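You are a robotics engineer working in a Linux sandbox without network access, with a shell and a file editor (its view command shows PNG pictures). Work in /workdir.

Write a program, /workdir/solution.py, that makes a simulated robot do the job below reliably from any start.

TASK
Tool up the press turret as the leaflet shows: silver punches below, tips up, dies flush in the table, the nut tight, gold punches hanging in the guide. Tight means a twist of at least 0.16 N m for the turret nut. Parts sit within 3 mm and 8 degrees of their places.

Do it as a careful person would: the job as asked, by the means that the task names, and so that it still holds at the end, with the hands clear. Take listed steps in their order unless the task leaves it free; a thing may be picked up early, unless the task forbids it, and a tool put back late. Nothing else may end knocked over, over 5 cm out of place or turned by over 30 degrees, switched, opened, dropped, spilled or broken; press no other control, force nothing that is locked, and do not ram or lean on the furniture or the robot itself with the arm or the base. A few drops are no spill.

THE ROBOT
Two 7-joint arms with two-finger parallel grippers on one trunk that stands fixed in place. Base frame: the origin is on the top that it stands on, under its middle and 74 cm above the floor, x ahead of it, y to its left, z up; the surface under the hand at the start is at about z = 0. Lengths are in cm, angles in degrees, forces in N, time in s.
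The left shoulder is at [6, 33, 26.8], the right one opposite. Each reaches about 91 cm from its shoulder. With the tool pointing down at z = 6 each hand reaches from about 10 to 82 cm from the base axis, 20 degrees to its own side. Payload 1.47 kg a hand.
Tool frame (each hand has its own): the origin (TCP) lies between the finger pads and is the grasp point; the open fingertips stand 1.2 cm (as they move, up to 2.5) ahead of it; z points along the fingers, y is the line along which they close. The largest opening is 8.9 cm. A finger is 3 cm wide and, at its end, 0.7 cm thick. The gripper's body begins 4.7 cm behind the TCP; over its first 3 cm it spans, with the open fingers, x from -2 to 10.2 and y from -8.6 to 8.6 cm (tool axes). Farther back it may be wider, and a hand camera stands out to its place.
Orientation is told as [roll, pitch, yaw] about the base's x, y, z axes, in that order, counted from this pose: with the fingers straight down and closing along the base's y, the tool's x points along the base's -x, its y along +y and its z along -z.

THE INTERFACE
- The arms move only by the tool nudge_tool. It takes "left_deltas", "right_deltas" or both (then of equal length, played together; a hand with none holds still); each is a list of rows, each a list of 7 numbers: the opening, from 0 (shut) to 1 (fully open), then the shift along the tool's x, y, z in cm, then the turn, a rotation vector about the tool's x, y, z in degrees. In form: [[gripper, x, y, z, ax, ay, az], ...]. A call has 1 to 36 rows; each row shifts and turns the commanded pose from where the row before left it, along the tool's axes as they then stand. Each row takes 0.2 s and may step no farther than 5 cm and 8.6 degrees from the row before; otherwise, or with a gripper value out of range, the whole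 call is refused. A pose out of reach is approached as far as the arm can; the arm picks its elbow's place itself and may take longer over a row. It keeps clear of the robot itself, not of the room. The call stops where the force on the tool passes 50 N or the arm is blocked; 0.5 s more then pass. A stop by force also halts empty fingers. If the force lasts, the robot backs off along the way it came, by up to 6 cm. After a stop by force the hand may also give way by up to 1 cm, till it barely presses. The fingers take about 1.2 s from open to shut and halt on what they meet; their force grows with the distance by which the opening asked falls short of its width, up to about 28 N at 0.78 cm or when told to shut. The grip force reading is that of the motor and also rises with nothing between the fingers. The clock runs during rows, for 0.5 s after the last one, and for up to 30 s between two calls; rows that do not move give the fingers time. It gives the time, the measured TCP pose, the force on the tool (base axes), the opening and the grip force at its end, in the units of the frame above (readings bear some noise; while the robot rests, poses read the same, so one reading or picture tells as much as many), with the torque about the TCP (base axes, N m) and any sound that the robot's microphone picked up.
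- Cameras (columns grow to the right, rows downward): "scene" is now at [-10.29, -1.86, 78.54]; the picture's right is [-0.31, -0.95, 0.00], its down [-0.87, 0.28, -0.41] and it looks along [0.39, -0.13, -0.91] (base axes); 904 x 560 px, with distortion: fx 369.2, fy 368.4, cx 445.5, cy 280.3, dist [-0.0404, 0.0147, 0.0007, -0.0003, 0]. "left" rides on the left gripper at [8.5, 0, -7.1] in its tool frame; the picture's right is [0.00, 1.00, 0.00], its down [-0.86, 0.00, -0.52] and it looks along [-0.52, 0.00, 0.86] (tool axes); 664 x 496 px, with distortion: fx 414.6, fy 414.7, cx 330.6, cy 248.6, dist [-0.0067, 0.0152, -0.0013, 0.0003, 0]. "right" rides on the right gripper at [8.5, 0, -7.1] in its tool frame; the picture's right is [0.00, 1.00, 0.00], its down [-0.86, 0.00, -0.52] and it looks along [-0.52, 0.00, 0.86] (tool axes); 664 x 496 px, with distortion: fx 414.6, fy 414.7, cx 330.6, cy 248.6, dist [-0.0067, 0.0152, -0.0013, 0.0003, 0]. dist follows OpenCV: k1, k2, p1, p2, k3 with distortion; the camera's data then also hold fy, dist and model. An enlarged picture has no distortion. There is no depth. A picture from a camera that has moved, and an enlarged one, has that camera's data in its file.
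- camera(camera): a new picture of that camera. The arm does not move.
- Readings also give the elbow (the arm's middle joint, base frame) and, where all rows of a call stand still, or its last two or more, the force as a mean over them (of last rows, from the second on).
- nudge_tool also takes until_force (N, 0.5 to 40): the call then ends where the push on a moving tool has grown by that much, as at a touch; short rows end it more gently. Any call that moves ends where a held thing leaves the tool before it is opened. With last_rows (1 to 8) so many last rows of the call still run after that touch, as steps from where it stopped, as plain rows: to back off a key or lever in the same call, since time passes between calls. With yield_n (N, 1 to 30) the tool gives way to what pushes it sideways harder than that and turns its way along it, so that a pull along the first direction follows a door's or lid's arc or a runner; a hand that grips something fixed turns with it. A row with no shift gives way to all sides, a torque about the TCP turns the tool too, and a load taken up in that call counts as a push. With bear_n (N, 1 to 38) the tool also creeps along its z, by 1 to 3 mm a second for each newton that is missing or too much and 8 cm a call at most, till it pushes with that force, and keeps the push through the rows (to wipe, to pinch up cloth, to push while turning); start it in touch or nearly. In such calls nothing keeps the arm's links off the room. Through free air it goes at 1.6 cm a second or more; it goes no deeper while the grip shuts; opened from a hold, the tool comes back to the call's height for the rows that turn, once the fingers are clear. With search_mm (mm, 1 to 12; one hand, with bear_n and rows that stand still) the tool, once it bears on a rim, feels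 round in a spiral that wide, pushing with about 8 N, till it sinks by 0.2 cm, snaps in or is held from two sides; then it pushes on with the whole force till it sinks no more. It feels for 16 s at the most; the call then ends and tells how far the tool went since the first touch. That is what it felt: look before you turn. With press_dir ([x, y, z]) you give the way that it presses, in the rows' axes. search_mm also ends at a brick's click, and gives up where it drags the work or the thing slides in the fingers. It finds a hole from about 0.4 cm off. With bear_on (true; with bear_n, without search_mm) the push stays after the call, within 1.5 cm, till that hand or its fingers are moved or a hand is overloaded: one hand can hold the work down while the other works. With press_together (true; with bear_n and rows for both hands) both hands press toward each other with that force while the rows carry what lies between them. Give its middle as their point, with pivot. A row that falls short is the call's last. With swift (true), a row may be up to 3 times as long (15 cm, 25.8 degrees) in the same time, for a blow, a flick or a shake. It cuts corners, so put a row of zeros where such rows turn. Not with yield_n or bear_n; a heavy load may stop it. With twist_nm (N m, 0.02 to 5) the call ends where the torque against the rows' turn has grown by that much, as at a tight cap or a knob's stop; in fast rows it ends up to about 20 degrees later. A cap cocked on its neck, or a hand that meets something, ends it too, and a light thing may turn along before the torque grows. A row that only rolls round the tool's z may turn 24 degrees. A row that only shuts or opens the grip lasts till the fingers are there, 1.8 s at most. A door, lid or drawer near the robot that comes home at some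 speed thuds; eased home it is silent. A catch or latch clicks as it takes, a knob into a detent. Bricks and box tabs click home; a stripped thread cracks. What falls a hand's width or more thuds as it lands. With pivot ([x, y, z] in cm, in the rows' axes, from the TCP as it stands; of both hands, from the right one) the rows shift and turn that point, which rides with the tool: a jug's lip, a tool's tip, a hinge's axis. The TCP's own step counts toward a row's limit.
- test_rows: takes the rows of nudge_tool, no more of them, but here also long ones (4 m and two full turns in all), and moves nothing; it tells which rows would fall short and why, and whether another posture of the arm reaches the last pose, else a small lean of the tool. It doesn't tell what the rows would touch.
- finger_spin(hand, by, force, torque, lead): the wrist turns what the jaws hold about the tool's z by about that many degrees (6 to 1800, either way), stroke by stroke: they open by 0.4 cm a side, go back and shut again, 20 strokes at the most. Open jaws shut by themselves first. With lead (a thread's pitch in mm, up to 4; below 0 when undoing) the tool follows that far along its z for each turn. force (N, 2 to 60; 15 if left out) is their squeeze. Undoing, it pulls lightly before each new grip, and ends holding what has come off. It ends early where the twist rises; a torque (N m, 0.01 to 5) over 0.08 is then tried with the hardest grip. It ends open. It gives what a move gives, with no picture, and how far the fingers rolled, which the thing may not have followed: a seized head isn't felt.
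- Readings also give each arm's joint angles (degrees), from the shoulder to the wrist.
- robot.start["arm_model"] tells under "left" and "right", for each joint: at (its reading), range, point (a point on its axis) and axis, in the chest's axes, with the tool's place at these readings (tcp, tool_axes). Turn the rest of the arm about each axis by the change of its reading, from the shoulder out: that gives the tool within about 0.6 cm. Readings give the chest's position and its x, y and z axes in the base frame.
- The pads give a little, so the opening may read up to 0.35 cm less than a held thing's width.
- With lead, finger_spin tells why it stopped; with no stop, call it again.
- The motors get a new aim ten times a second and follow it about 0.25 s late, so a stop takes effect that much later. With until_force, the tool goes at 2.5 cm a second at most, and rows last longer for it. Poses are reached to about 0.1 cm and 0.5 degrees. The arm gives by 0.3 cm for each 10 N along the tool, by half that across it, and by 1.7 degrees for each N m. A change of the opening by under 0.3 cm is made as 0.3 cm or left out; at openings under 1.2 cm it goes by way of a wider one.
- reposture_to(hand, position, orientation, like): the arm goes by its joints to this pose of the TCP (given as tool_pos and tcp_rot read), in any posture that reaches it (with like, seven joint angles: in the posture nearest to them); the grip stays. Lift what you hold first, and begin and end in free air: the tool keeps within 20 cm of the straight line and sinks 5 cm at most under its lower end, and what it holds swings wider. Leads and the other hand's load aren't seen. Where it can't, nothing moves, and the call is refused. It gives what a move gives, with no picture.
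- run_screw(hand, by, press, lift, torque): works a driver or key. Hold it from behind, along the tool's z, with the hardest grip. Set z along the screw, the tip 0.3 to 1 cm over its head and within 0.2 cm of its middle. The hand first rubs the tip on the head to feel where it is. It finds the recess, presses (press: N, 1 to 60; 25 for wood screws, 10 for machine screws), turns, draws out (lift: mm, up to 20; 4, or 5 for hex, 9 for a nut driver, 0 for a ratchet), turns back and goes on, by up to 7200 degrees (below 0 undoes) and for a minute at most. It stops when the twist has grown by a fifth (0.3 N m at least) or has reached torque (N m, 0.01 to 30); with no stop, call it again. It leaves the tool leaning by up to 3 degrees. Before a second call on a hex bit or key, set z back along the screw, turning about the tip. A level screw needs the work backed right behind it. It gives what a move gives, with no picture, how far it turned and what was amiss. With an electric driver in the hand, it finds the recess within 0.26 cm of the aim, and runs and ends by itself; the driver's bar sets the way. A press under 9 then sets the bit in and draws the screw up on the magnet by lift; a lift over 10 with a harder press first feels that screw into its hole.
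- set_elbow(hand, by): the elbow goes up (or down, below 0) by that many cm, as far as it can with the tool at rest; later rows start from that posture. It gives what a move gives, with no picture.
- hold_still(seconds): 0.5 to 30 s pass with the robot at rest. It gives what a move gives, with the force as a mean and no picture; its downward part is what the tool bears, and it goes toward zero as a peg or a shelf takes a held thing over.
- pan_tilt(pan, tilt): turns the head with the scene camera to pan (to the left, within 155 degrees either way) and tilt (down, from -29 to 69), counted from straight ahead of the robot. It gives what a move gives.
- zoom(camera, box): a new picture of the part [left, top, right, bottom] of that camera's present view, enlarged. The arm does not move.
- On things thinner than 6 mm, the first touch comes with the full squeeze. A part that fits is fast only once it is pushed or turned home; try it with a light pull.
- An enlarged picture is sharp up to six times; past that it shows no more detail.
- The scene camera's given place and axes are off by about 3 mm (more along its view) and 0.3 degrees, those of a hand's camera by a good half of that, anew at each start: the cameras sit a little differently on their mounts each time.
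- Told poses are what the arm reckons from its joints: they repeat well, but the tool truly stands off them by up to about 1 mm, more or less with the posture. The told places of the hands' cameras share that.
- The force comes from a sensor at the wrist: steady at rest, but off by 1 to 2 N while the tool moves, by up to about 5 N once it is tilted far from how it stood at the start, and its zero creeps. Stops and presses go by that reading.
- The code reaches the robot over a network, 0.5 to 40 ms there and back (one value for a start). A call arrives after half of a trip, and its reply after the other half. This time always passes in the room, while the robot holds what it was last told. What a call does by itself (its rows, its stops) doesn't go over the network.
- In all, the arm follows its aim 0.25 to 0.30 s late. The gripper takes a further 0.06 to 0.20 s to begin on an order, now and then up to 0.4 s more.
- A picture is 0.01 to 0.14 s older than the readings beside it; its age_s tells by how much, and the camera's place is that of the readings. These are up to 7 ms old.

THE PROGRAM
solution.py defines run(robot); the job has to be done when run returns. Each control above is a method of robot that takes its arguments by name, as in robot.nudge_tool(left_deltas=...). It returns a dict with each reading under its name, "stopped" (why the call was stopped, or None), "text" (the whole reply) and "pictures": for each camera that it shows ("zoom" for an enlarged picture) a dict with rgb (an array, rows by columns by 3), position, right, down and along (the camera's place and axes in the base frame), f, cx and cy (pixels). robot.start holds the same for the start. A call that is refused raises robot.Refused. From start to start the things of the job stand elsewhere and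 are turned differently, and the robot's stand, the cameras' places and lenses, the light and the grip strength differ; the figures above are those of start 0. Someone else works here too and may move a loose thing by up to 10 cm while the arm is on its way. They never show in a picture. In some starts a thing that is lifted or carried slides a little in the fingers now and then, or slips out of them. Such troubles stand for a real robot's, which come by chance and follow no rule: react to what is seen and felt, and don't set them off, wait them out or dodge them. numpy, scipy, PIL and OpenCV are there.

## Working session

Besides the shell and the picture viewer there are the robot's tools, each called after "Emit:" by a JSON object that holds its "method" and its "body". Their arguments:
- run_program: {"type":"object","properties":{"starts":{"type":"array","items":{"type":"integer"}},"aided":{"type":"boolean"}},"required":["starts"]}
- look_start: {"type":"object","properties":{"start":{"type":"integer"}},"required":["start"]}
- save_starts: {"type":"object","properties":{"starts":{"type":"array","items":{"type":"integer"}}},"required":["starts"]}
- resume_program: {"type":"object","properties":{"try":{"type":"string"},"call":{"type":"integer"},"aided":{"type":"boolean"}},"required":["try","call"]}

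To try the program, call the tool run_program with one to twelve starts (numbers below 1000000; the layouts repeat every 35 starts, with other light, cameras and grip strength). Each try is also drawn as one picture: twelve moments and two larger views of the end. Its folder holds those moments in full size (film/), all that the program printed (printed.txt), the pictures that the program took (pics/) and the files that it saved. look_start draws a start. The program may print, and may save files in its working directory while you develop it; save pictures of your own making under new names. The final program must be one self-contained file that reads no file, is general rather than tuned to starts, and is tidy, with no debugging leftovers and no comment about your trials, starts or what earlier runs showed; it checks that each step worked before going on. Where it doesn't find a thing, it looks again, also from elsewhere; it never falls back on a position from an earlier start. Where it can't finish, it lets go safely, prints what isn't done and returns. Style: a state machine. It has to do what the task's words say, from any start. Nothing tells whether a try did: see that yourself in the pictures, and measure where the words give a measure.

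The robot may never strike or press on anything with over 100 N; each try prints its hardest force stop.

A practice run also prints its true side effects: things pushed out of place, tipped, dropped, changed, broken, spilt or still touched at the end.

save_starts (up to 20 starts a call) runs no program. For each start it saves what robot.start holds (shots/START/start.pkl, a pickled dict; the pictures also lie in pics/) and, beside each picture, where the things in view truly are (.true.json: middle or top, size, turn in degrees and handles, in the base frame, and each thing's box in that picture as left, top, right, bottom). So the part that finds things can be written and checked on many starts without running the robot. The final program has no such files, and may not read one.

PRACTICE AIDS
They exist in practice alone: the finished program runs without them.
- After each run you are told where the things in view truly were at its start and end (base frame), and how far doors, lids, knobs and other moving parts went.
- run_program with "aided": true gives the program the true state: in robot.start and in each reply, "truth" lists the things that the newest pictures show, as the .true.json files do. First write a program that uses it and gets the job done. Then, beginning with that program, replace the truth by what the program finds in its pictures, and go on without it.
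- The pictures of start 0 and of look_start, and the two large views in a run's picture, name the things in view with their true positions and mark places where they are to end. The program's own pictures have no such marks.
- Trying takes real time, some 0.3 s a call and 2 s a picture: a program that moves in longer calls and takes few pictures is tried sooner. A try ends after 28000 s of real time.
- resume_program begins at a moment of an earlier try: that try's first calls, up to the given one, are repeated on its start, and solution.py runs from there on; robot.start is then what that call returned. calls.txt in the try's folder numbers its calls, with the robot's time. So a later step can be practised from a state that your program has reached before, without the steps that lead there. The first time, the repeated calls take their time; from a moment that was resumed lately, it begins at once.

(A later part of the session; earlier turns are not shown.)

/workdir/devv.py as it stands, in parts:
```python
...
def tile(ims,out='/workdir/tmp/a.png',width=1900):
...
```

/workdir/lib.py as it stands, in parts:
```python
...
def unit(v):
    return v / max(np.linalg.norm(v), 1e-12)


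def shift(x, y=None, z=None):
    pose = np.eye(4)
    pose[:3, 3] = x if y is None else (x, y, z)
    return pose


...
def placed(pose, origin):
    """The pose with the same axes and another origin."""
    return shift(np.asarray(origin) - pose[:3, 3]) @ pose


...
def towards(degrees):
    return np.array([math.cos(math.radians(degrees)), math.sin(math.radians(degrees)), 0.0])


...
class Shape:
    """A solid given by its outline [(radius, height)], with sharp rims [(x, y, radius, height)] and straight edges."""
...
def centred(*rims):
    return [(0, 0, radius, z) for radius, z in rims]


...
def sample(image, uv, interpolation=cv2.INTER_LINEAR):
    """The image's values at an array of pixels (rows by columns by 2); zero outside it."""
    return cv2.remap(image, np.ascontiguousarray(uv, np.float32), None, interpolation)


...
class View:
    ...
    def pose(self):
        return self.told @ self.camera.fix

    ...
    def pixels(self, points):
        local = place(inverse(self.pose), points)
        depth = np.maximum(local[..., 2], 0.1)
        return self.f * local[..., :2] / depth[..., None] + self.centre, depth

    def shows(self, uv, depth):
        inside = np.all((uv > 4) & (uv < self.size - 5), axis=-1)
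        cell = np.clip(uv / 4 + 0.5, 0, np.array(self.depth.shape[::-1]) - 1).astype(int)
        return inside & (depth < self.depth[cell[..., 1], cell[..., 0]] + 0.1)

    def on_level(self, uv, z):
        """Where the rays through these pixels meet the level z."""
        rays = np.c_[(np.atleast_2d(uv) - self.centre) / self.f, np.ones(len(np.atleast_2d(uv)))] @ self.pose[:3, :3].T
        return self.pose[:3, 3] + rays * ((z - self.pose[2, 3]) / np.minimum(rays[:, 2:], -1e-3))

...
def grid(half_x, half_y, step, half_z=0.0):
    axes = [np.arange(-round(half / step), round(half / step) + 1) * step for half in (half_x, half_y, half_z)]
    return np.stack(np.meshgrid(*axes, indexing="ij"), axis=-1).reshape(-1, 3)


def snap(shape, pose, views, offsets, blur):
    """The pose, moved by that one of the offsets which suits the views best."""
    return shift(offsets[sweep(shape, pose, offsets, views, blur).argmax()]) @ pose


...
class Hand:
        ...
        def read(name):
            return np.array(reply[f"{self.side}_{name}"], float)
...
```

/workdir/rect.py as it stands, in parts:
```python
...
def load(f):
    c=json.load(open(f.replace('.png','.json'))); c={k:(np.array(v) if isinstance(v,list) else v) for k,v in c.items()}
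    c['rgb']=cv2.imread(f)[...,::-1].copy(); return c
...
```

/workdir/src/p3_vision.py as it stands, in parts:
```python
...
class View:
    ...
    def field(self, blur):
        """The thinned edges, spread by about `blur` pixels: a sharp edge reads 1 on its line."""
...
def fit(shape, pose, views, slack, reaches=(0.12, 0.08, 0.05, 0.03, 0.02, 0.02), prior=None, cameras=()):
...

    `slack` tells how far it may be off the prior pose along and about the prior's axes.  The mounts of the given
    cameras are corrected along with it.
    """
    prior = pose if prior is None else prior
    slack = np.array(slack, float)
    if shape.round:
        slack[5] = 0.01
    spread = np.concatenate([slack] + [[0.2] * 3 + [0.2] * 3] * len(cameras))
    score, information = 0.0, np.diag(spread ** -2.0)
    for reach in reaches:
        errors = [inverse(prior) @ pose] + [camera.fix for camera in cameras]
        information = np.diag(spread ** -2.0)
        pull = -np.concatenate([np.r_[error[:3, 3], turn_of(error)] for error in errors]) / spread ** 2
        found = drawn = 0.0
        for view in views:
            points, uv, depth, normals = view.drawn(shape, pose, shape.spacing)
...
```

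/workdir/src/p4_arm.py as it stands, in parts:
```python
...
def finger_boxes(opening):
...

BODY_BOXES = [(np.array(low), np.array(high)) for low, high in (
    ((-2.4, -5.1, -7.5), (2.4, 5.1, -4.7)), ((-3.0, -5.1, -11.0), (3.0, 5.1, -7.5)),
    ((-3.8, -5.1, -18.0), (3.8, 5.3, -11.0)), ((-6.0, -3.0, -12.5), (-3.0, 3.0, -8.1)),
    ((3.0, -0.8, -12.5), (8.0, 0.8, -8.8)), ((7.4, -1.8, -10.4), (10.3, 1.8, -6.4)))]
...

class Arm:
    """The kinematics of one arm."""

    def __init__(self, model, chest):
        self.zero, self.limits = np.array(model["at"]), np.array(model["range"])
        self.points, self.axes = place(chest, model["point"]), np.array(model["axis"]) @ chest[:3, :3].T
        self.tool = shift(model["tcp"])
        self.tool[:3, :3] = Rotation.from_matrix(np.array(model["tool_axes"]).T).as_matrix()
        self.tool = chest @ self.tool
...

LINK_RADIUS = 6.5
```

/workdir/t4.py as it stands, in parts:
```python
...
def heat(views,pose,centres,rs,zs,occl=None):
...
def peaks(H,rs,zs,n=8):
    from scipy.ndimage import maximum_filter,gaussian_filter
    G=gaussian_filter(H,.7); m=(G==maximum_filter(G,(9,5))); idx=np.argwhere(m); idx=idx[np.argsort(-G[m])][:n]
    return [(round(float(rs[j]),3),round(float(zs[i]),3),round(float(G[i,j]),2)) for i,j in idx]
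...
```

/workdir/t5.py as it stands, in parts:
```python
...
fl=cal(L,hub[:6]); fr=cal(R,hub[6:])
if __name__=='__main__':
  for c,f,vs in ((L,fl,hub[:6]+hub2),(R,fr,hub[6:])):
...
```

View /workdir/tmp/a.png

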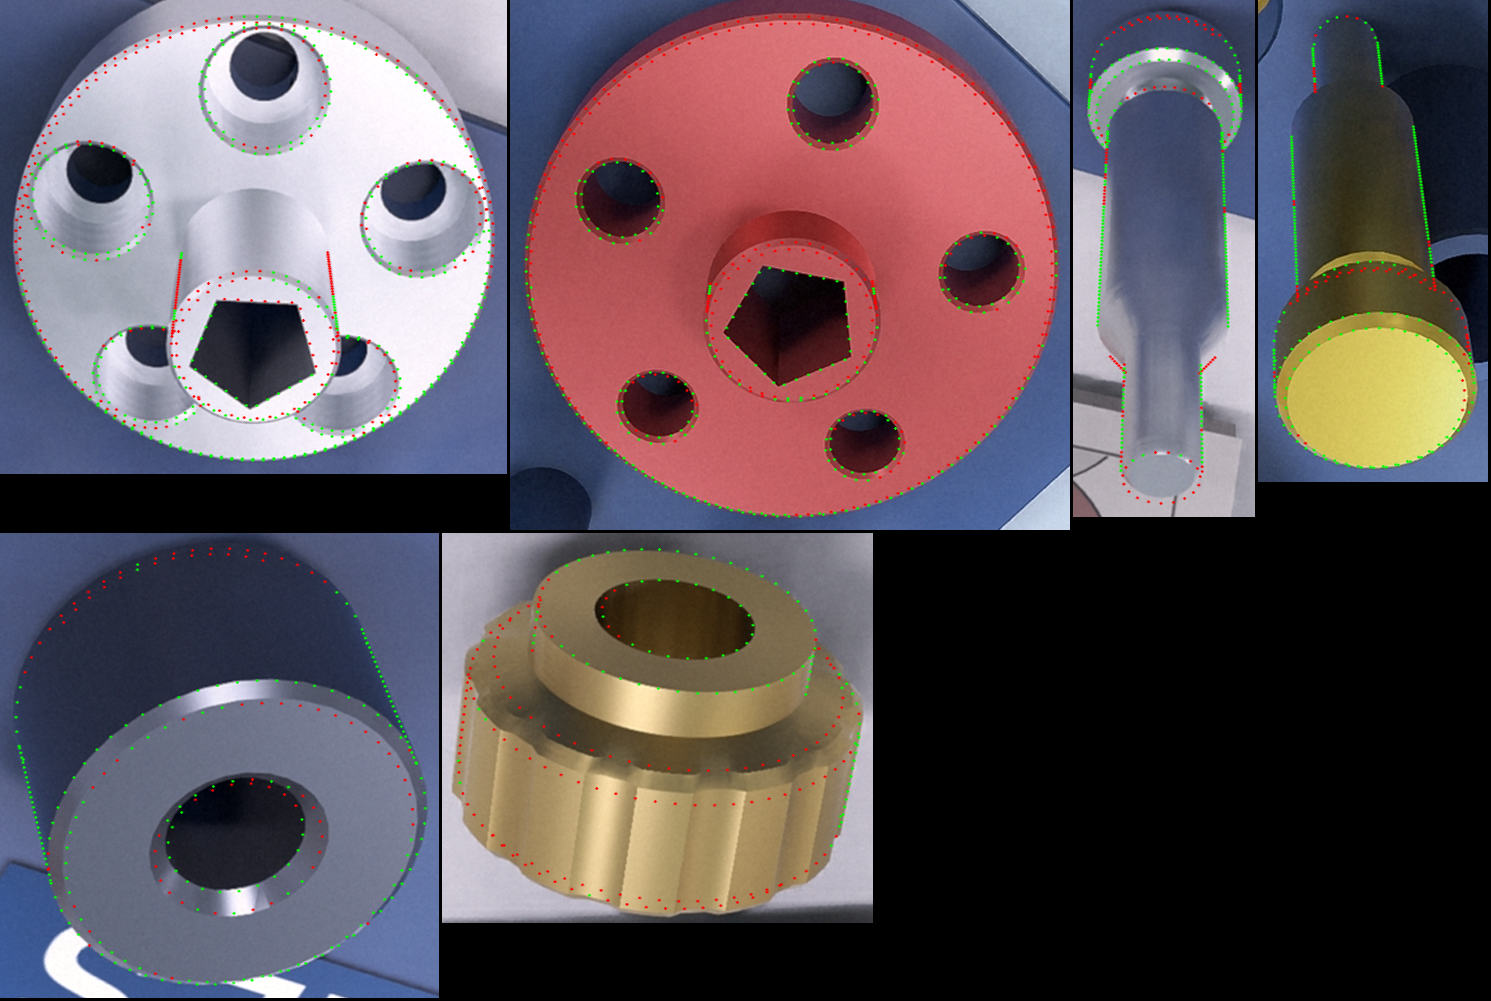

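```bash
cd /workdir; cat > t8.py <<'E'
from t5 import *
def mosaic(vs,z,x0,x1,y0,y1,s):
    xs=np.arange(x1,x0,-1/s); ys=np.arange(y1,y0,-1/s)
    Yg,Xg=np.meshgrid(ys,xs); P=np.dstack([Xg,Yg,0*Xg+z])
    out=np.zeros(Xg.shape+(3,),np.uint8); best=np.full(Xg.shape,1e9)
    for v in vs:
        uv,d=v.pixels(P); ok=v.shows(uv,d); c=np.hypot(Xg-v.pose[0,3],Yg-v.pose[1,3]); m=ok&(c<best)
        out[m]=sample(v.rgb,uv)[m]; best[m]=c[m]
    for x in range(int(x0/5+1)*5,int(x1),5):
        r=int((x1-x)*s); out[r,::4]=(255,255,0); cv2.putText(out,str(x),(2,r),0,.5,(255,0,0),1)
    for y in range(int(y0/5)*5,int(y1),5):
        c=int((y1-y)*s); out[::4,c]=(255,255,0); cv2.putText(out,str(y),(c,12),0,.5,(255,0,0),1)
    return out
if __name__=='__main__':
    a=mosaic(V('survey'),.8,5,55,-55,30,20)
    tile([a,D['scene'][0]['rgb'],D['scene'][1]['rgb']],width=1850)
E
python3 t8.py
```

```text
Traceback (most recent call last):
  File "/workdir/t8.py", line 15, in <module>
    a=mosaic(V('survey'),.8,5,55,-55,30,20)
  File "/workdir/t8.py", line 12, in mosaic
    c=int((y1-y)*s); out[::4,c]=(255,255,0); cv2.putText(out,str(y),(c,12),0,.5,(255,0,0),1)
                     ~~~^^^^^^^
IndexError: index 1700 is out of bounds for axis 1 with size 1700
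```

View /workdir/tmp/a.png

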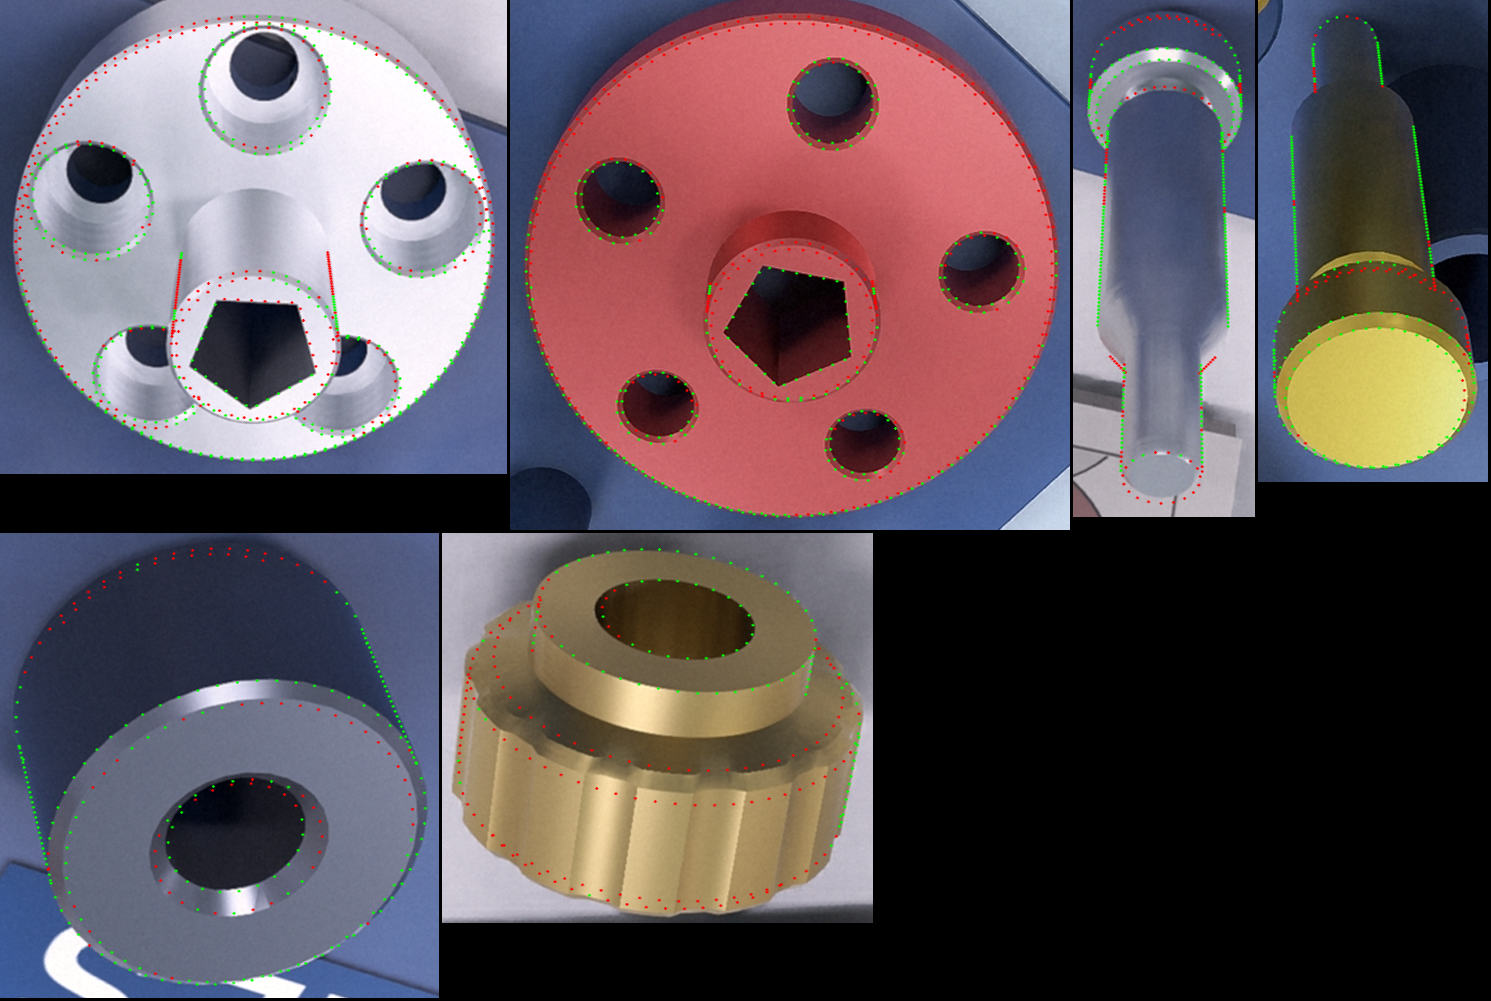

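```bash
cd /workdir; sed -i 's/range(int(y0\/5)\*5,int(y1),5)/range(int(y0\/5)*5+5,int(y1),5)/' t8.py; python3 t8.py
```

```text
(no output)
```

View /workdir/tmp/a.png

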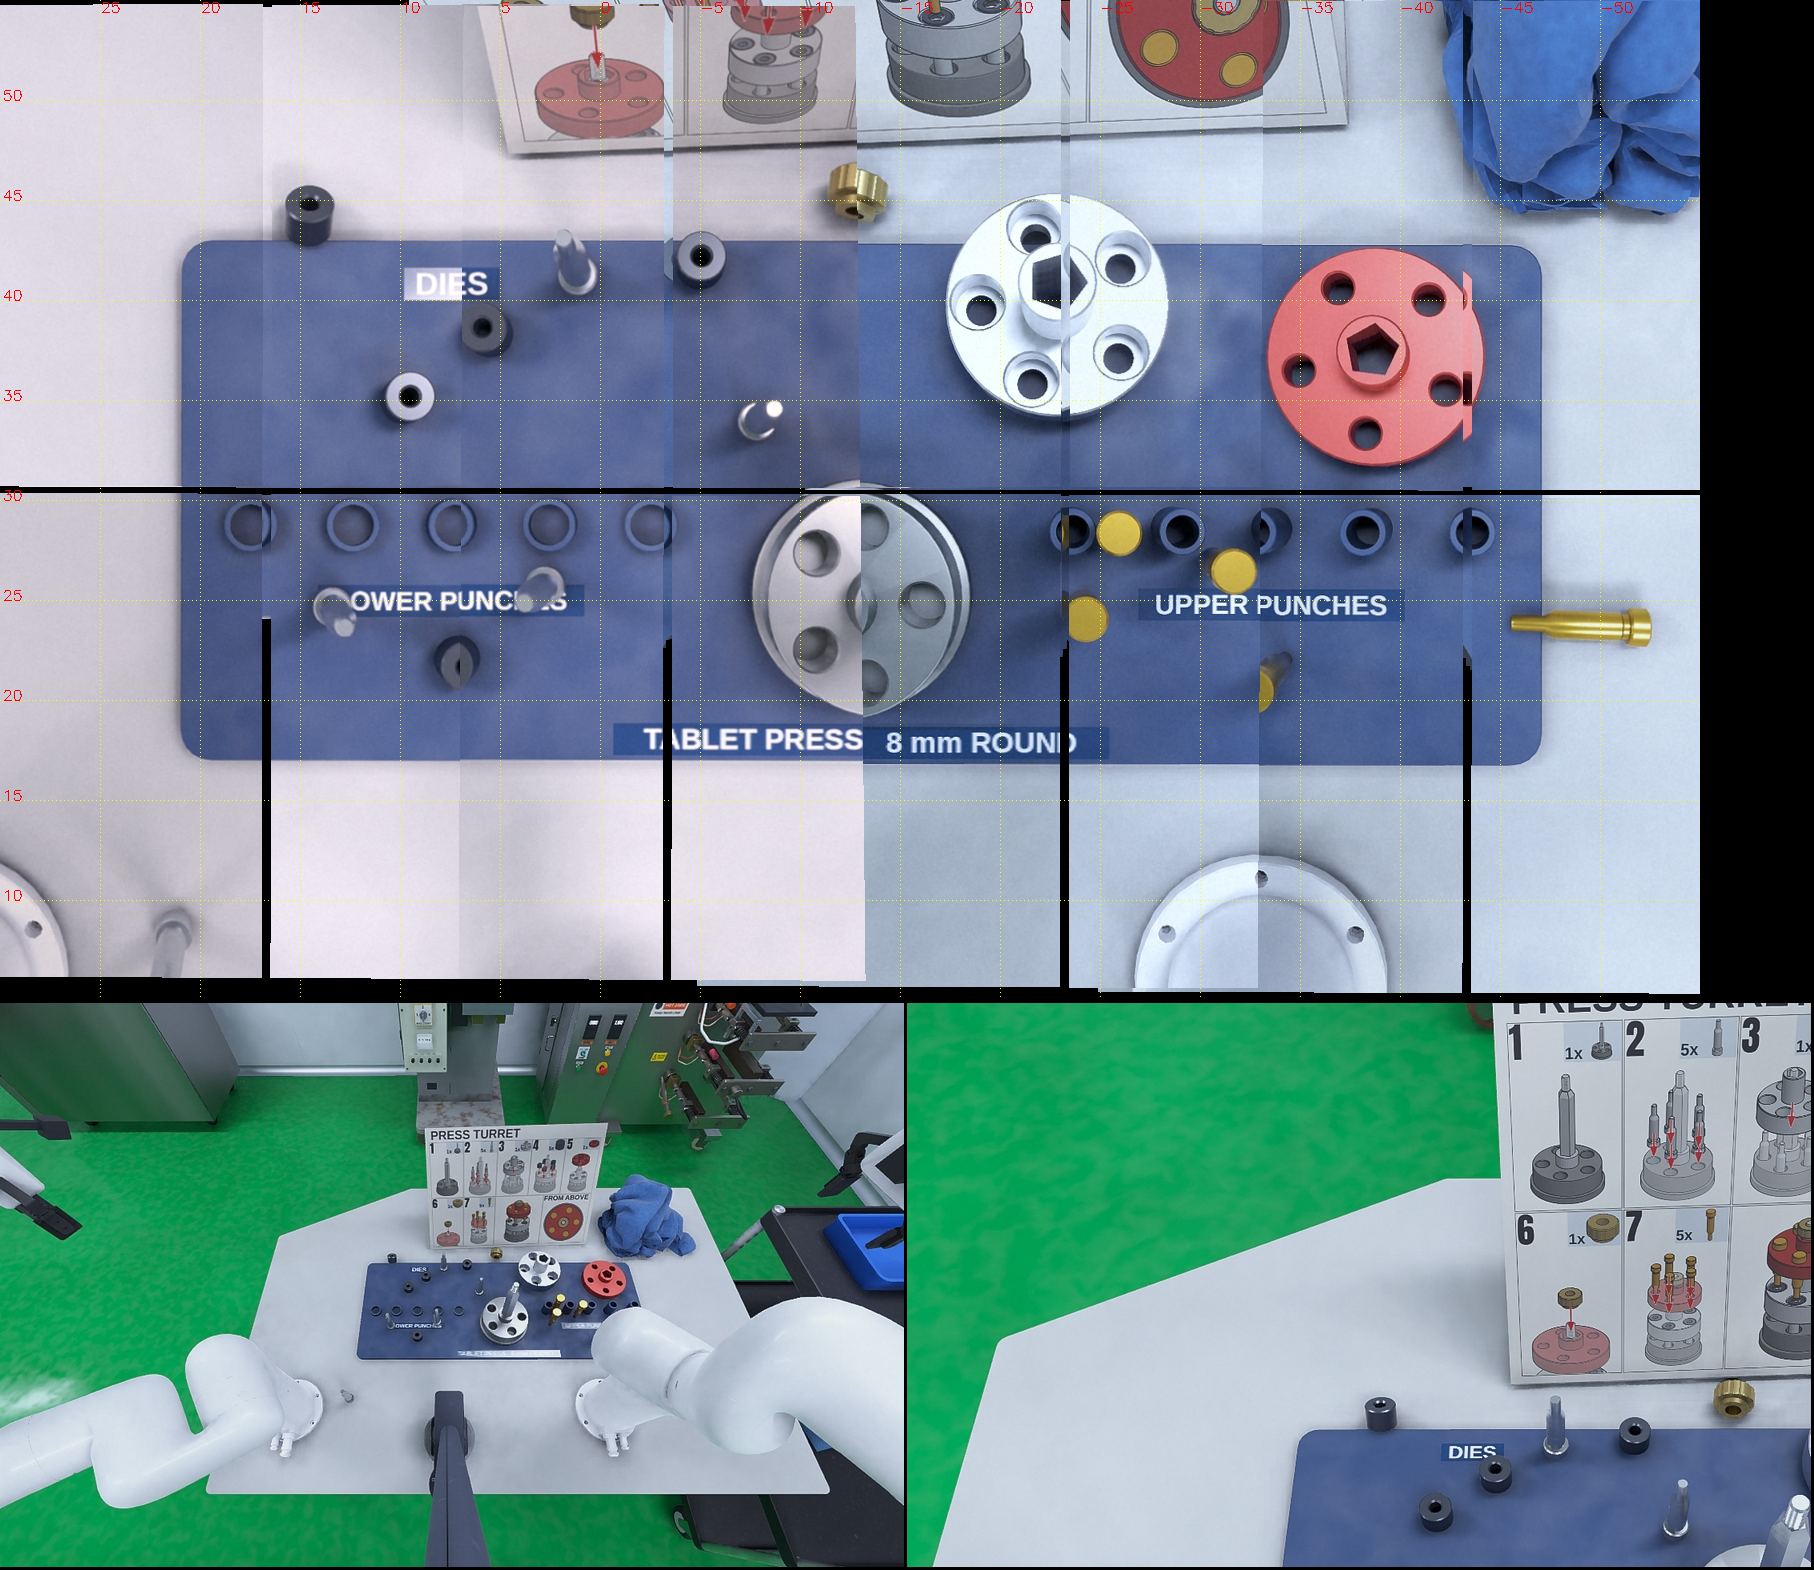

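```bash
cd /workdir; python3 - <<'E'
import json,glob
seen={}
for f in sorted(glob.glob('/workdir/shots/*/pics/*.true.json')):
    d=json.load(open(f)); 
    for t in (d if isinstance(d,list) else d.get('things',d)):
        if t['name'] not in ('lower punch','upper punch','turret die','turret nut','die table','punch guide'):
            seen.setdefault((t['name'],str(t['centre']),str(t['size']),t['yaw'],t.get('tilt')),[]).append(f.split('/')[3])
for k,v in seen.items(): print(k,sorted(set(v),key=int))
E
cat > t9.py <<'E'
from t5 import *
vs=V('survey')+V('upper')+V('upper2')+V('guide')+V('lower2')+hub+hub2
def pk(vs,p,r0,r1,z0,z1,n=4,c=[(0,0)]):
    rs=np.arange(r0,r1,.02); zs=np.arange(z0,z1,.04); print('   ',peaks(heat(vs,p,c,rs,zs),rs,zs,n))
for y in (-23.5,-28.5,-33.5,-38.5,-43.5):
    T=Shape('t',[(1.1,0),(1.1,3.4)],centred((1.1,3.4),(.8,3.4)))
    p=snap(T,shift(28.7,y,.8),vs,grid(.5,.5,.1,.6),.08); f=fit(T,p,vs,(.3,.3,.3,.01,.01,.01)); print(f.pose[:3,3],f.score)
    if y==-28.5: pk([v for v in vs if v.camera.name=='right'],placed(f.pose,[*f.pose[:2,3],.72]),.6,1.3,2.5,4.5)
for y in (17.5,12.5,7.5,2.5,-2.5):
    T=Shape('t',[(1.25,0),(1.25,.6)],centred((1.25,.6),(1.,.6)))
    p=snap(T,shift(28.7,y,.8),vs,grid(.5,.5,.1,.4),.08); f=fit(T,p,vs,(.3,.3,.3,.01,.01,.01)); print(f.pose[:3,3],f.score)
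    if y==-2.5: pk([v for v in vs if v.camera.name=='left'],placed(f.pose,[*f.pose[:2,3],.72]),.8,1.5,0.1,1.5)
tile([cv2.resize(D['scene'][0]['rgb'][100:300,380:720],None,fx=3,fy=3,interpolation=cv2.INTER_CUBIC)])
v=V('scene')[0]; print(v.pose,v.f,v.centre)
E
python3 t9.py
```

```text
[ 28.638 -23.532   0.869] 0.3587689808898191
[ 28.625 -28.553   0.843] 0.439107007867276
    [(1.04, 3.58, 0.16), (0.78, 3.58, 0.16), (0.96, 3.26, 0.1), (0.82, 3.06, 0.08)]
[ 28.639 -33.641   0.867] 0.38455319336213156
[ 28.53  -38.538   0.892] 0.4301038824955644
[ 28.604 -43.626   0.983] 0.53668491906535
[28.825 17.478  0.947] 0.821906282654717
[28.813 12.455  0.996] 0.8631702655018284
[28.8    7.451  1.026] 0.6525982374846043
[28.785  2.464  0.994] 0.6205559450416822
[28.757 -2.544  0.897] 0.5270365112450859
    [(1.0, 0.78, 0.21), (1.28, 0.7, 0.19), (1.34, 0.1, 0.16), (0.98, 0.1, 0.13)]
[[ 0.001 -0.865  0.501 -9.32 ]
 [-1.    -0.001  0.001  0.   ]
 [ 0.    -0.501 -0.865 79.16 ]
 [ 0.     0.     0.     1.   ]] 359.2 [445. 283.]Traceback (most recent call last):
  File "<stdin>", line 7, in <module>
KeyError: 'size'
```

```bash
cd /workdir; python3 - <<'E'
import json,glob
seen={}
for f in sorted(glob.glob('/workdir/shots/*/pics/*.true.json')):
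    d=json.load(open(f)); 
    for t in (d if isinstance(d,list) else d.get('things',d)):
        if t['name'] not in ('lower punch','upper punch','turret die','turret nut','die table','punch guide'):
            seen.setdefault(str({k:v for k,v in t.items() if k!='box'}),[]).append(f.split('/')[3])
for k,v in seen.items(): print(k,sorted(set(v),key=int))
E
cat > t9.py <<'E'
from t5 import *
v=V('scene')[0]
for z in (0,.5): print(v.on_level([[429,245],[587,242]],z))
for z in (22,24,26,28): 
    p=v.on_level([[425,126],[608,121]],z); print(z,p.ravel(),np.linalg.norm(p[0]-p[1]))
E
python3 t9.py
```

```text
{'name': 'turret leaflet', 'centre': [57.0, -10.4, 13.3], 'size': [42.0, 19.3, 26.5], 'yaw': -89.0, 'tilt': 0, 'foot_top_z': [0.0, 26.5]} ['10']
{'name': 'work t-shirt', 'centre': [54.2, -51.7, 4.4], 'corners': [[62.7, -61.8, 0.2], [60.5, -44.2, 6.1], [45.2, -44.6, 0.3], [47.7, -66.5, 0.7]], 'top_z': 14.4, 'own_corners': [[44.8, -52.6, 0.4], [55.2, -49.8, 0.2], [46.1, -64.6, 1.2], [47.3, -45.8, 0.1]], 'lies_open': 0.12, 'neck': [65.2, -55.0, 0.4]} ['12', '29']
{'name': 'turret leaflet', 'centre': [58.5, -13.0, 13.3], 'size': [42.0, 19.3, 26.5], 'yaw': -90.0, 'tilt': 0, 'foot_top_z': [0.0, 26.5]} ['12']
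{'name': 'turret leaflet', 'centre': [58.5, 17.0, 13.3], 'size': [42.0, 19.3, 26.5], 'yaw': -90.0, 'tilt': 0, 'foot_top_z': [0.0, 26.5]} ['25', '28']
[[ 48.412   4.413   0.   ]
 [ 49.475 -38.645   0.   ]]
[[ 48.048   4.385   0.5  ]
 [ 49.103 -38.4     0.5  ]]
22 [ 68.422   5.022  22.     70.405 -40.462  22.   ] 45.52656342282494
24 [ 65.701   4.846  24.     67.616 -39.046  24.   ] 43.93361158857634
26 [ 62.981   4.67   26.     64.826 -37.63   26.   ] 42.340659754327746
28 [ 60.261   4.494  28.     62.037 -36.215  28.   ] 40.747707920079144
```

```bash
cd /workdir
cat > src/p2_shapes.py <<'E'
# ---------------------------------------------------------------------------------------------------------------------
# The parts and the fixtures, as solids whose edges can be drawn into a picture
# ---------------------------------------------------------------------------------------------------------------------

STATIONS = [3.73 * towards(72 * k) for k in range(5)]


def circle(x, y, radius, z, spacing):
    a = np.linspace(0, 2 * np.pi, max(10, int(2 * np.pi * radius / spacing)), endpoint=False)
    return (np.c_[x + radius * np.cos(a), y + radius * np.sin(a), np.full(len(a), z)],
            np.c_[-np.sin(a), np.cos(a), np.zeros(len(a))])


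def line(start, end, spacing):
    step = np.subtract(end, start)
    count = max(1, round(np.linalg.norm(step) / spacing))
    return start + np.outer((np.arange(count) + 0.5) / count, step), np.tile(unit(step), (count, 1))


def polygon(corners):
    corners = np.array(corners, float)
    return list(zip(corners, np.roll(corners, -1, axis=0)))


def pentagon(apothem, z):
    return polygon([apothem / math.cos(math.pi / 5) * towards(36 + 72 * k) + z * Z for k in range(5)])


def centred(*rims):
    return [(0, 0, radius, z) for radius, z in rims]


def at_stations(*rims):
    return [(x, y, radius, z) for x, y, _ in STATIONS for radius, z in rims]


@dataclass(eq=False)
class Shape:
    """A turned solid with the outline [(radius, height)], sharp rims [(x, y, radius, height)] and straight edges."""
    name: str
    outline: list
    rims: list = field(default_factory=list)
    lines: list = field(default_factory=list)
    spacing: float = 0.12                               # between the points that stand for its edges
    round: bool = True                                  # it looks the same however it is turned about its axis

    def __post_init__(self):
        self.radii, self.heights = np.array(self.outline, float).T
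        self.heights = self.heights + 1e-5 * np.arange(len(self.heights))
        self.length, self.radius = self.heights[-1], self.radii.max()
        self.drawings = {}

    @functools.cached_property
    def skin(self):
        """Points all over the solid."""
        corners = np.array([(0, self.heights[0]), *self.outline, (0, self.length)])
        spacing = 0.45 if self.radius < 5.7 else 1.5
        profile = [corners[1:-1]] + [line(a, b, spacing)[0] for a, b in zip(corners, corners[1:])]
        return np.vstack([circle(0, 0, radius, z, max(spacing, radius / 6))[0] for radius, z in np.vstack(profile)])

    def gap(self, points):
        """How far the points, given in the solid's frame, are outside it."""
        radius, z = np.hypot(points[..., :1], points[..., 1:2]), points[..., 2:]
        outward = np.maximum(radius - np.maximum(self.radii[:-1], self.radii[1:]), 0)
        return np.hypot(outward, np.maximum(np.maximum(self.heights[:-1] - z, z - self.heights[1:]), 0)).min(axis=-1)

    def lowest(self, pose):
        """The height of the solid's lowest point."""
        along = pose[2, 2]
        return pose[2, 3] + np.min(self.heights * along - self.radii * math.sqrt(max(0.0, 1 - along * along)))

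    def drawing(self, spacing):
        if spacing not in self.drawings:
            curves = [circle(*rim, spacing) for rim in self.rims] + [line(*ends, spacing) for ends in self.lines]
            self.drawings[spacing] = [np.vstack(part) for part in zip(*curves)]
        return self.drawings[spacing]

    def edges(self, eye, spacing):
        """Points and tangents of the edges that are seen from the eye, all in the solid's frame."""
        curves = [self.drawing(spacing)]
        distance, bearing = math.hypot(eye[0], eye[1]), math.atan2(eye[1], eye[0])
        for (r0, z0), (r1, z1) in zip(self.outline, self.outline[1:]):
            if z1 - z0 < 0.25 or not self.round and max(r0, r1) < 1.5:
                continue
            cosine = (r0 + (r1 - r0) / (z1 - z0) * (eye[2] - z0)) / max(distance, 1e-6)
            if abs(cosine) < 0.9:
                for a in (bearing - math.acos(cosine), bearing + math.acos(cosine)):
                    out = np.array([math.cos(a), math.sin(a), 0.0])
                    curves.append(line(r0 * out + z0 * Z, r1 * out + z1 * Z, spacing * 0.5))
        points, tangents = (np.vstack(part) for part in zip(*curves))
        sight = eye - points
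        sight /= np.linalg.norm(sight, axis=1, keepdims=True)
        ray = points[:, None] + sight[:, None] * np.geomspace(0.2, 1.3 * self.length + self.radius, 20)[:, None]
        wall = np.interp(ray[..., 2], self.heights, self.radii, left=0, right=0)
        inside = (np.hypot(ray[..., 0], ray[..., 1]) < wall - 0.02) & (np.abs(ray[..., 2] - points[:, None, 2]) > 0.16)
        seen = ~inside.any(axis=1) & (np.abs(np.sum(sight * tangents, axis=1)) < 0.93)
        return points[seen], tangents[seen]


class Sheet(Shape):
    """A flat thing, known by its border."""

    def __init__(self, name, corners, rims=(), filled=False):
        reach = np.linalg.norm(corners, axis=1).max()
        super().__init__(name, [(reach, 0), (reach, np.max(corners, axis=0)[2])], list(rims), polygon(corners), 0.5, False)
        if filled:
            sides = line(corners[0], corners[3], 1.0)[0], line(corners[1], corners[2], 1.0)[0]
            self.skin = np.vstack([line(a, b, 1.0)[0] for a, b in zip(*sides)])
        else:
            self.skin = np.vstack([line(a, b, 0.4)[0] for a, b in self.lines])

    def edges(self, eye, spacing):
        return self.drawing(spacing)


def upended(shape, name):
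    top = shape.outline[-1][1]
    return Shape(name, [(r, top - z) for r, z in reversed(shape.outline)],
                 [(x, y, r, top - z) for x, y, r, z in shape.rims])


LOWER = Shape("lower punch",
              [(0.85, 0), (0.95, 0.1), (0.95, 0.8), (0.85, 0.9), (0.55, 0.9), (0.55, 1.2), (0.7, 1.35), (0.7, 4.7),
               (0.4, 5.2), (0.4, 6.72), (0.32, 6.8)],
              centred((0.85, 0), (0.95, 0.1), (0.95, 0.8), (0.85, 0.9), (0.7, 1.35), (0.33, 6.8)))
UPPER = upended(LOWER, "upper punch")
DIE = Shape("die", [(1.12, 0), (1.2, 0.08), (1.2, 1.72), (1.12, 1.8)],
            centred((0.43, 0.12), (1.12, 0), (1.2, 0.08), (1.2, 1.72), (1.12, 1.8), (0.56, 1.8), (0.43, 1.68)))
NUT = Shape("nut", [(1.1, 0), (1.1, 0.4), (1.46, 0.4), (1.57, 0.55), (1.57, 1.68), (1.46, 1.8)],
            centred((0.6, 0), (1.1, 0), (1.1, 0.4), (1.57, 0.55), (1.57, 1.68), (1.46, 1.8), (0.6, 1.8)), spacing=0.15)
HUB = Shape("hub", [(5.6, 0), (5.6, 0.95), (5.2, 0.95), (5.2, 3.8), (1.7, 3.8), (1.7, 5.6), (1.15, 5.6), (1.15, 15.6),
                    (0.6, 16.4), (0.6, 18.6)],
            centred((5.6, 0.95), (5.2, 3.8), (1.7, 5.62)) + at_stations((1.09, 3.83), (0.99, 3.72)), spacing=0.25, round=False)
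TABLE = Shape("die table", [(5.2, 0), (5.2, 2.87), (5.11, 3.0), (1.65, 3.0), (1.65, 7.06), (1.56, 7.2)],
              centred((5.2, 2.87), (5.11, 3.0), (1.65, 7.06), (1.56, 7.2)) + at_stations((1.33, 3.0), (1.24, 2.87)),
              pentagon(1.04, 7.2), spacing=0.25, round=False)
GUIDE = Shape("punch guide", [(5.2, 0), (5.2, 1.87), (5.11, 2.0), (1.65, 2.0), (1.65, 3.46), (1.56, 3.6)],
              centred((5.2, 1.87), (5.11, 2.0), (1.65, 3.46), (1.56, 3.6)) + at_stations((0.82, 2.0), (0.73, 1.87)),
              pentagon(1.04, 3.6), spacing=0.25, round=False)

MAT_HALF, MAT_TOP = np.array([13.0, 34.0]), 0.8
RING = Shape("ring", [(1.27, 0), (1.27, 0.8)], centred((1.27, 0.78), (1.0, 0.8)))
TUBE = Shape("tube", [(1.05, 0), (1.05, 3.6)], centred((1.05, 3.6), (0.78, 3.6)))
HOLDERS = [(shape, shift(-1.2, side * (10.5 + 5 * k), 0)) for shape, side in ((RING, 1), (TUBE, -1)) for k in range(5)]
MAT = Sheet("mat", [(*(MAT_HALF * signs), 0) for signs in ((1, 1), (-1, 1), (-1, -1), (1, -1))],
            [(*at[:2, 3], radius, z) for shape, at in HOLDERS for _, _, radius, z in shape.rims])
LEAFLET = Sheet("leaflet", [(0, 21, 0.3), (0, -21, 0.3), (15.1, -21, 26.4), (15.1, 21, 26.4)], filled=True)
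PEDESTAL = Shape("pedestal", [(6.4, 0), (6.4, 18), (10, 20), (10, 33)])
MAST = Shape("mast", [(5.8, 0), (5.8, 70)])


E
python3 - <<'E'
s=open('/workdir/src/p3_vision.py').read()
s=s.replace("[[0.2] * 3 + [0.2] * 3] * len(cameras)","[[0.2, 0.2, 0.5, 0.2, 0.2, 0.2]] * len(cameras)")
open('/workdir/src/p3_vision.py','w').write(s)
s=open('/workdir/src/p4_arm.py').read()
a=s.index("BODY_BOXES ="); b=s.index("class Arm:")
s=s[:a]+'''BODY_BOXES = [((-2.1, -5.1, -7.6), (2.4, 5.1, -4.7)), ((-3.0, -5.1, -11.0), (3.0, 5.1, -7.6)),
              ((-3.8, -5.1, -18.0), (3.8, 5.3, -11.0)), ((-6.0, -3.0, -12.5), (-3.0, 3.0, -8.1)),
              ((3.0, -0.8, -12.5), (8.0, 0.8, -8.8)), ((7.4, -1.8, -10.4), (10.3, 1.8, -6.4))]
CORNER_SIGNS = np.array(list(itertools.product((-1, 1), repeat=3)))
LINK_RADIUS = 6.0


@functools.lru_cache(maxsize=64)
def hand_boxes(opening):
    """The middles, half sizes and corners of boxes that cover the gripper, in the tool's frame."""
    low, high = np.array(finger_boxes(opening) + BODY_BOXES, np.float32).transpose(1, 0, 2)
    middles, halves = (low + high) / 2, (high - low) / 2
    return middles, halves, (middles[:, None] + halves[:, None] * CORNER_SIGNS).reshape(-1, 3)


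'''+s[b:]
s=s.replace("\n\nLINK_RADIUS = 6.5\n\n","\n")
open('/workdir/src/p4_arm.py','w').write(s)
E
tail -c 400 src/p4_arm.py; python3 - <<'E'
import pickle,numpy as np
for s in (0,1,2,5,10,20,25,30):
    st=pickle.load(open(f'/workdir/shots/{s}/start.pkl','rb'))
    print(s,st['left_tool_pos'],st['right_tool_pos'],st['left_tcp_rot'],st['left_joint angles'],st['right_joint angles'],st['chest position'],st['head pan, tilt'])
print(st['arm_model']['left']['range'], st['arm_model']['left']['axis'][0],st['arm_model']['right']['axis'][0],st['arm_model']['left']['axis'][6],st['arm_model']['right']['axis'][6])
E
```

```text
  def balls(self, joints):
        """The middles of balls, of LINK_RADIUS, that cover the wrist and the forearm."""
        pose, points, _ = self.forward(joints)
        heel = pose[:3, 3] - 23 * pose[:3, 2]
        return np.array([pose[:3, 3] - 19 * pose[:3, 2], heel, (heel + points[4]) / 2,
                         *(points[4] + t * (points[3] - points[4]) for t in (0, 0.2, 0.4, 0.7, 1))])


0 [31.92, -2.86, 38.08] [35.07, -53.61, 37.1] [0.0, 0.0, 0.0] [41.6, -6.3, 11.7, 98.6, 1.3, 87.5, -126.9] [-54.8, -23.9, 14.9, 115.8, 6.0, 87.4, 138.6] [-0.01, 0.0, 26.8] [-18.0, 65.6]
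1 [46.14, -3.01, 32.83] [40.47, -49.7, 29.89] [0.0, 0.0, 0.0] [31.5, 12.5, 12.1, 85.3, -2.6, 82.5, -136.4] [-68.6, -23.8, 35.7, 123.7, 14.0, 76.3, 141.4] [-0.01, 0.01, 26.8] [-19.9, 62.8]
2 [31.76, -4.26, 38.03] [39.53, -45.85, 29.03] [0.0, 0.0, 0.0] [35.9, -4.3, 18.5, 96.4, 1.4, 87.6, -125.7] [-59.8, -28.2, 31.5, 129.0, 15.0, 75.9, 145.2] [-0.01, -0.01, 26.8] [-9.6, 59.6]
5 [31.73, 4.57, 38.09] [35.69, -29.39, 34.85] [-0.2, 0.0, 0.1] [42.6, -17.7, 4.2, 109.8, 1.4, 87.6, -133.3] [72.4, -52.1, -38.5, 125.9, -29.6, 98.0, -138.1] [-0.0, 0.0, 26.79] [-13.8, 60.4]
10 [38.76, -5.58, 31.62] [34.92, -44.49, 36.18] [0.0, 0.0, 0.0] [44.5, 5.3, 5.4, 96.2, -0.5, 78.5, -130.0] [-50.4, -34.7, 19.7, 123.8, 11.0, 89.2, 145.9] [0.01, 0.01, 26.8] [-21.6, 62.1]
20 [46.21, -2.91, 33.36] [41.98, -48.12, 37.85] [0.0, 0.0, 0.0] [32.6, 12.5, 10.7, 84.3, -2.3, 83.3, -136.6] [-66.7, -20.8, 34.8, 108.7, 11.7, 88.6, 146.0] [-0.0, -0.03, 26.81] [-20.1, 62.2]
25 [42.34, 48.16, 31.25] [46.22, 2.17, 29.41] [0.0, 0.0, 0.1] [-41.6, -17.4, 16.3, 120.1, 5.0, 76.7, 152.9] [34.1, 11.0, 8.0, 92.6, -1.5, 76.5, -137.8] [0.01, -0.0, 26.8] [23.5, 62.5]
30 [51.95, 3.67, 27.32] [33.58, -31.86, 37.12] [0.0, 0.0, 0.0] [4.4, 15.4, 32.6, 92.7, -8.6, 74.3, -141.6] [64.7, -52.8, -33.5, 124.5, -26.7, 101.8, -143.0] [0.0, -0.01, 26.8] [3.0, 51.7]
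[[-175.0, 175.0], [-116.0, 118.0], [-175.0, 175.0], [-3.0, 181.0], [-175.0, 175.0], [-95.0, 178.0], [-175.0, 175.0]] [0.0, 0.0, -1.0] [0.0, 0.0, 1.0] [-0.0002, -0.0002, 1.0] [0.0006, -0.0002, -1.0]
```

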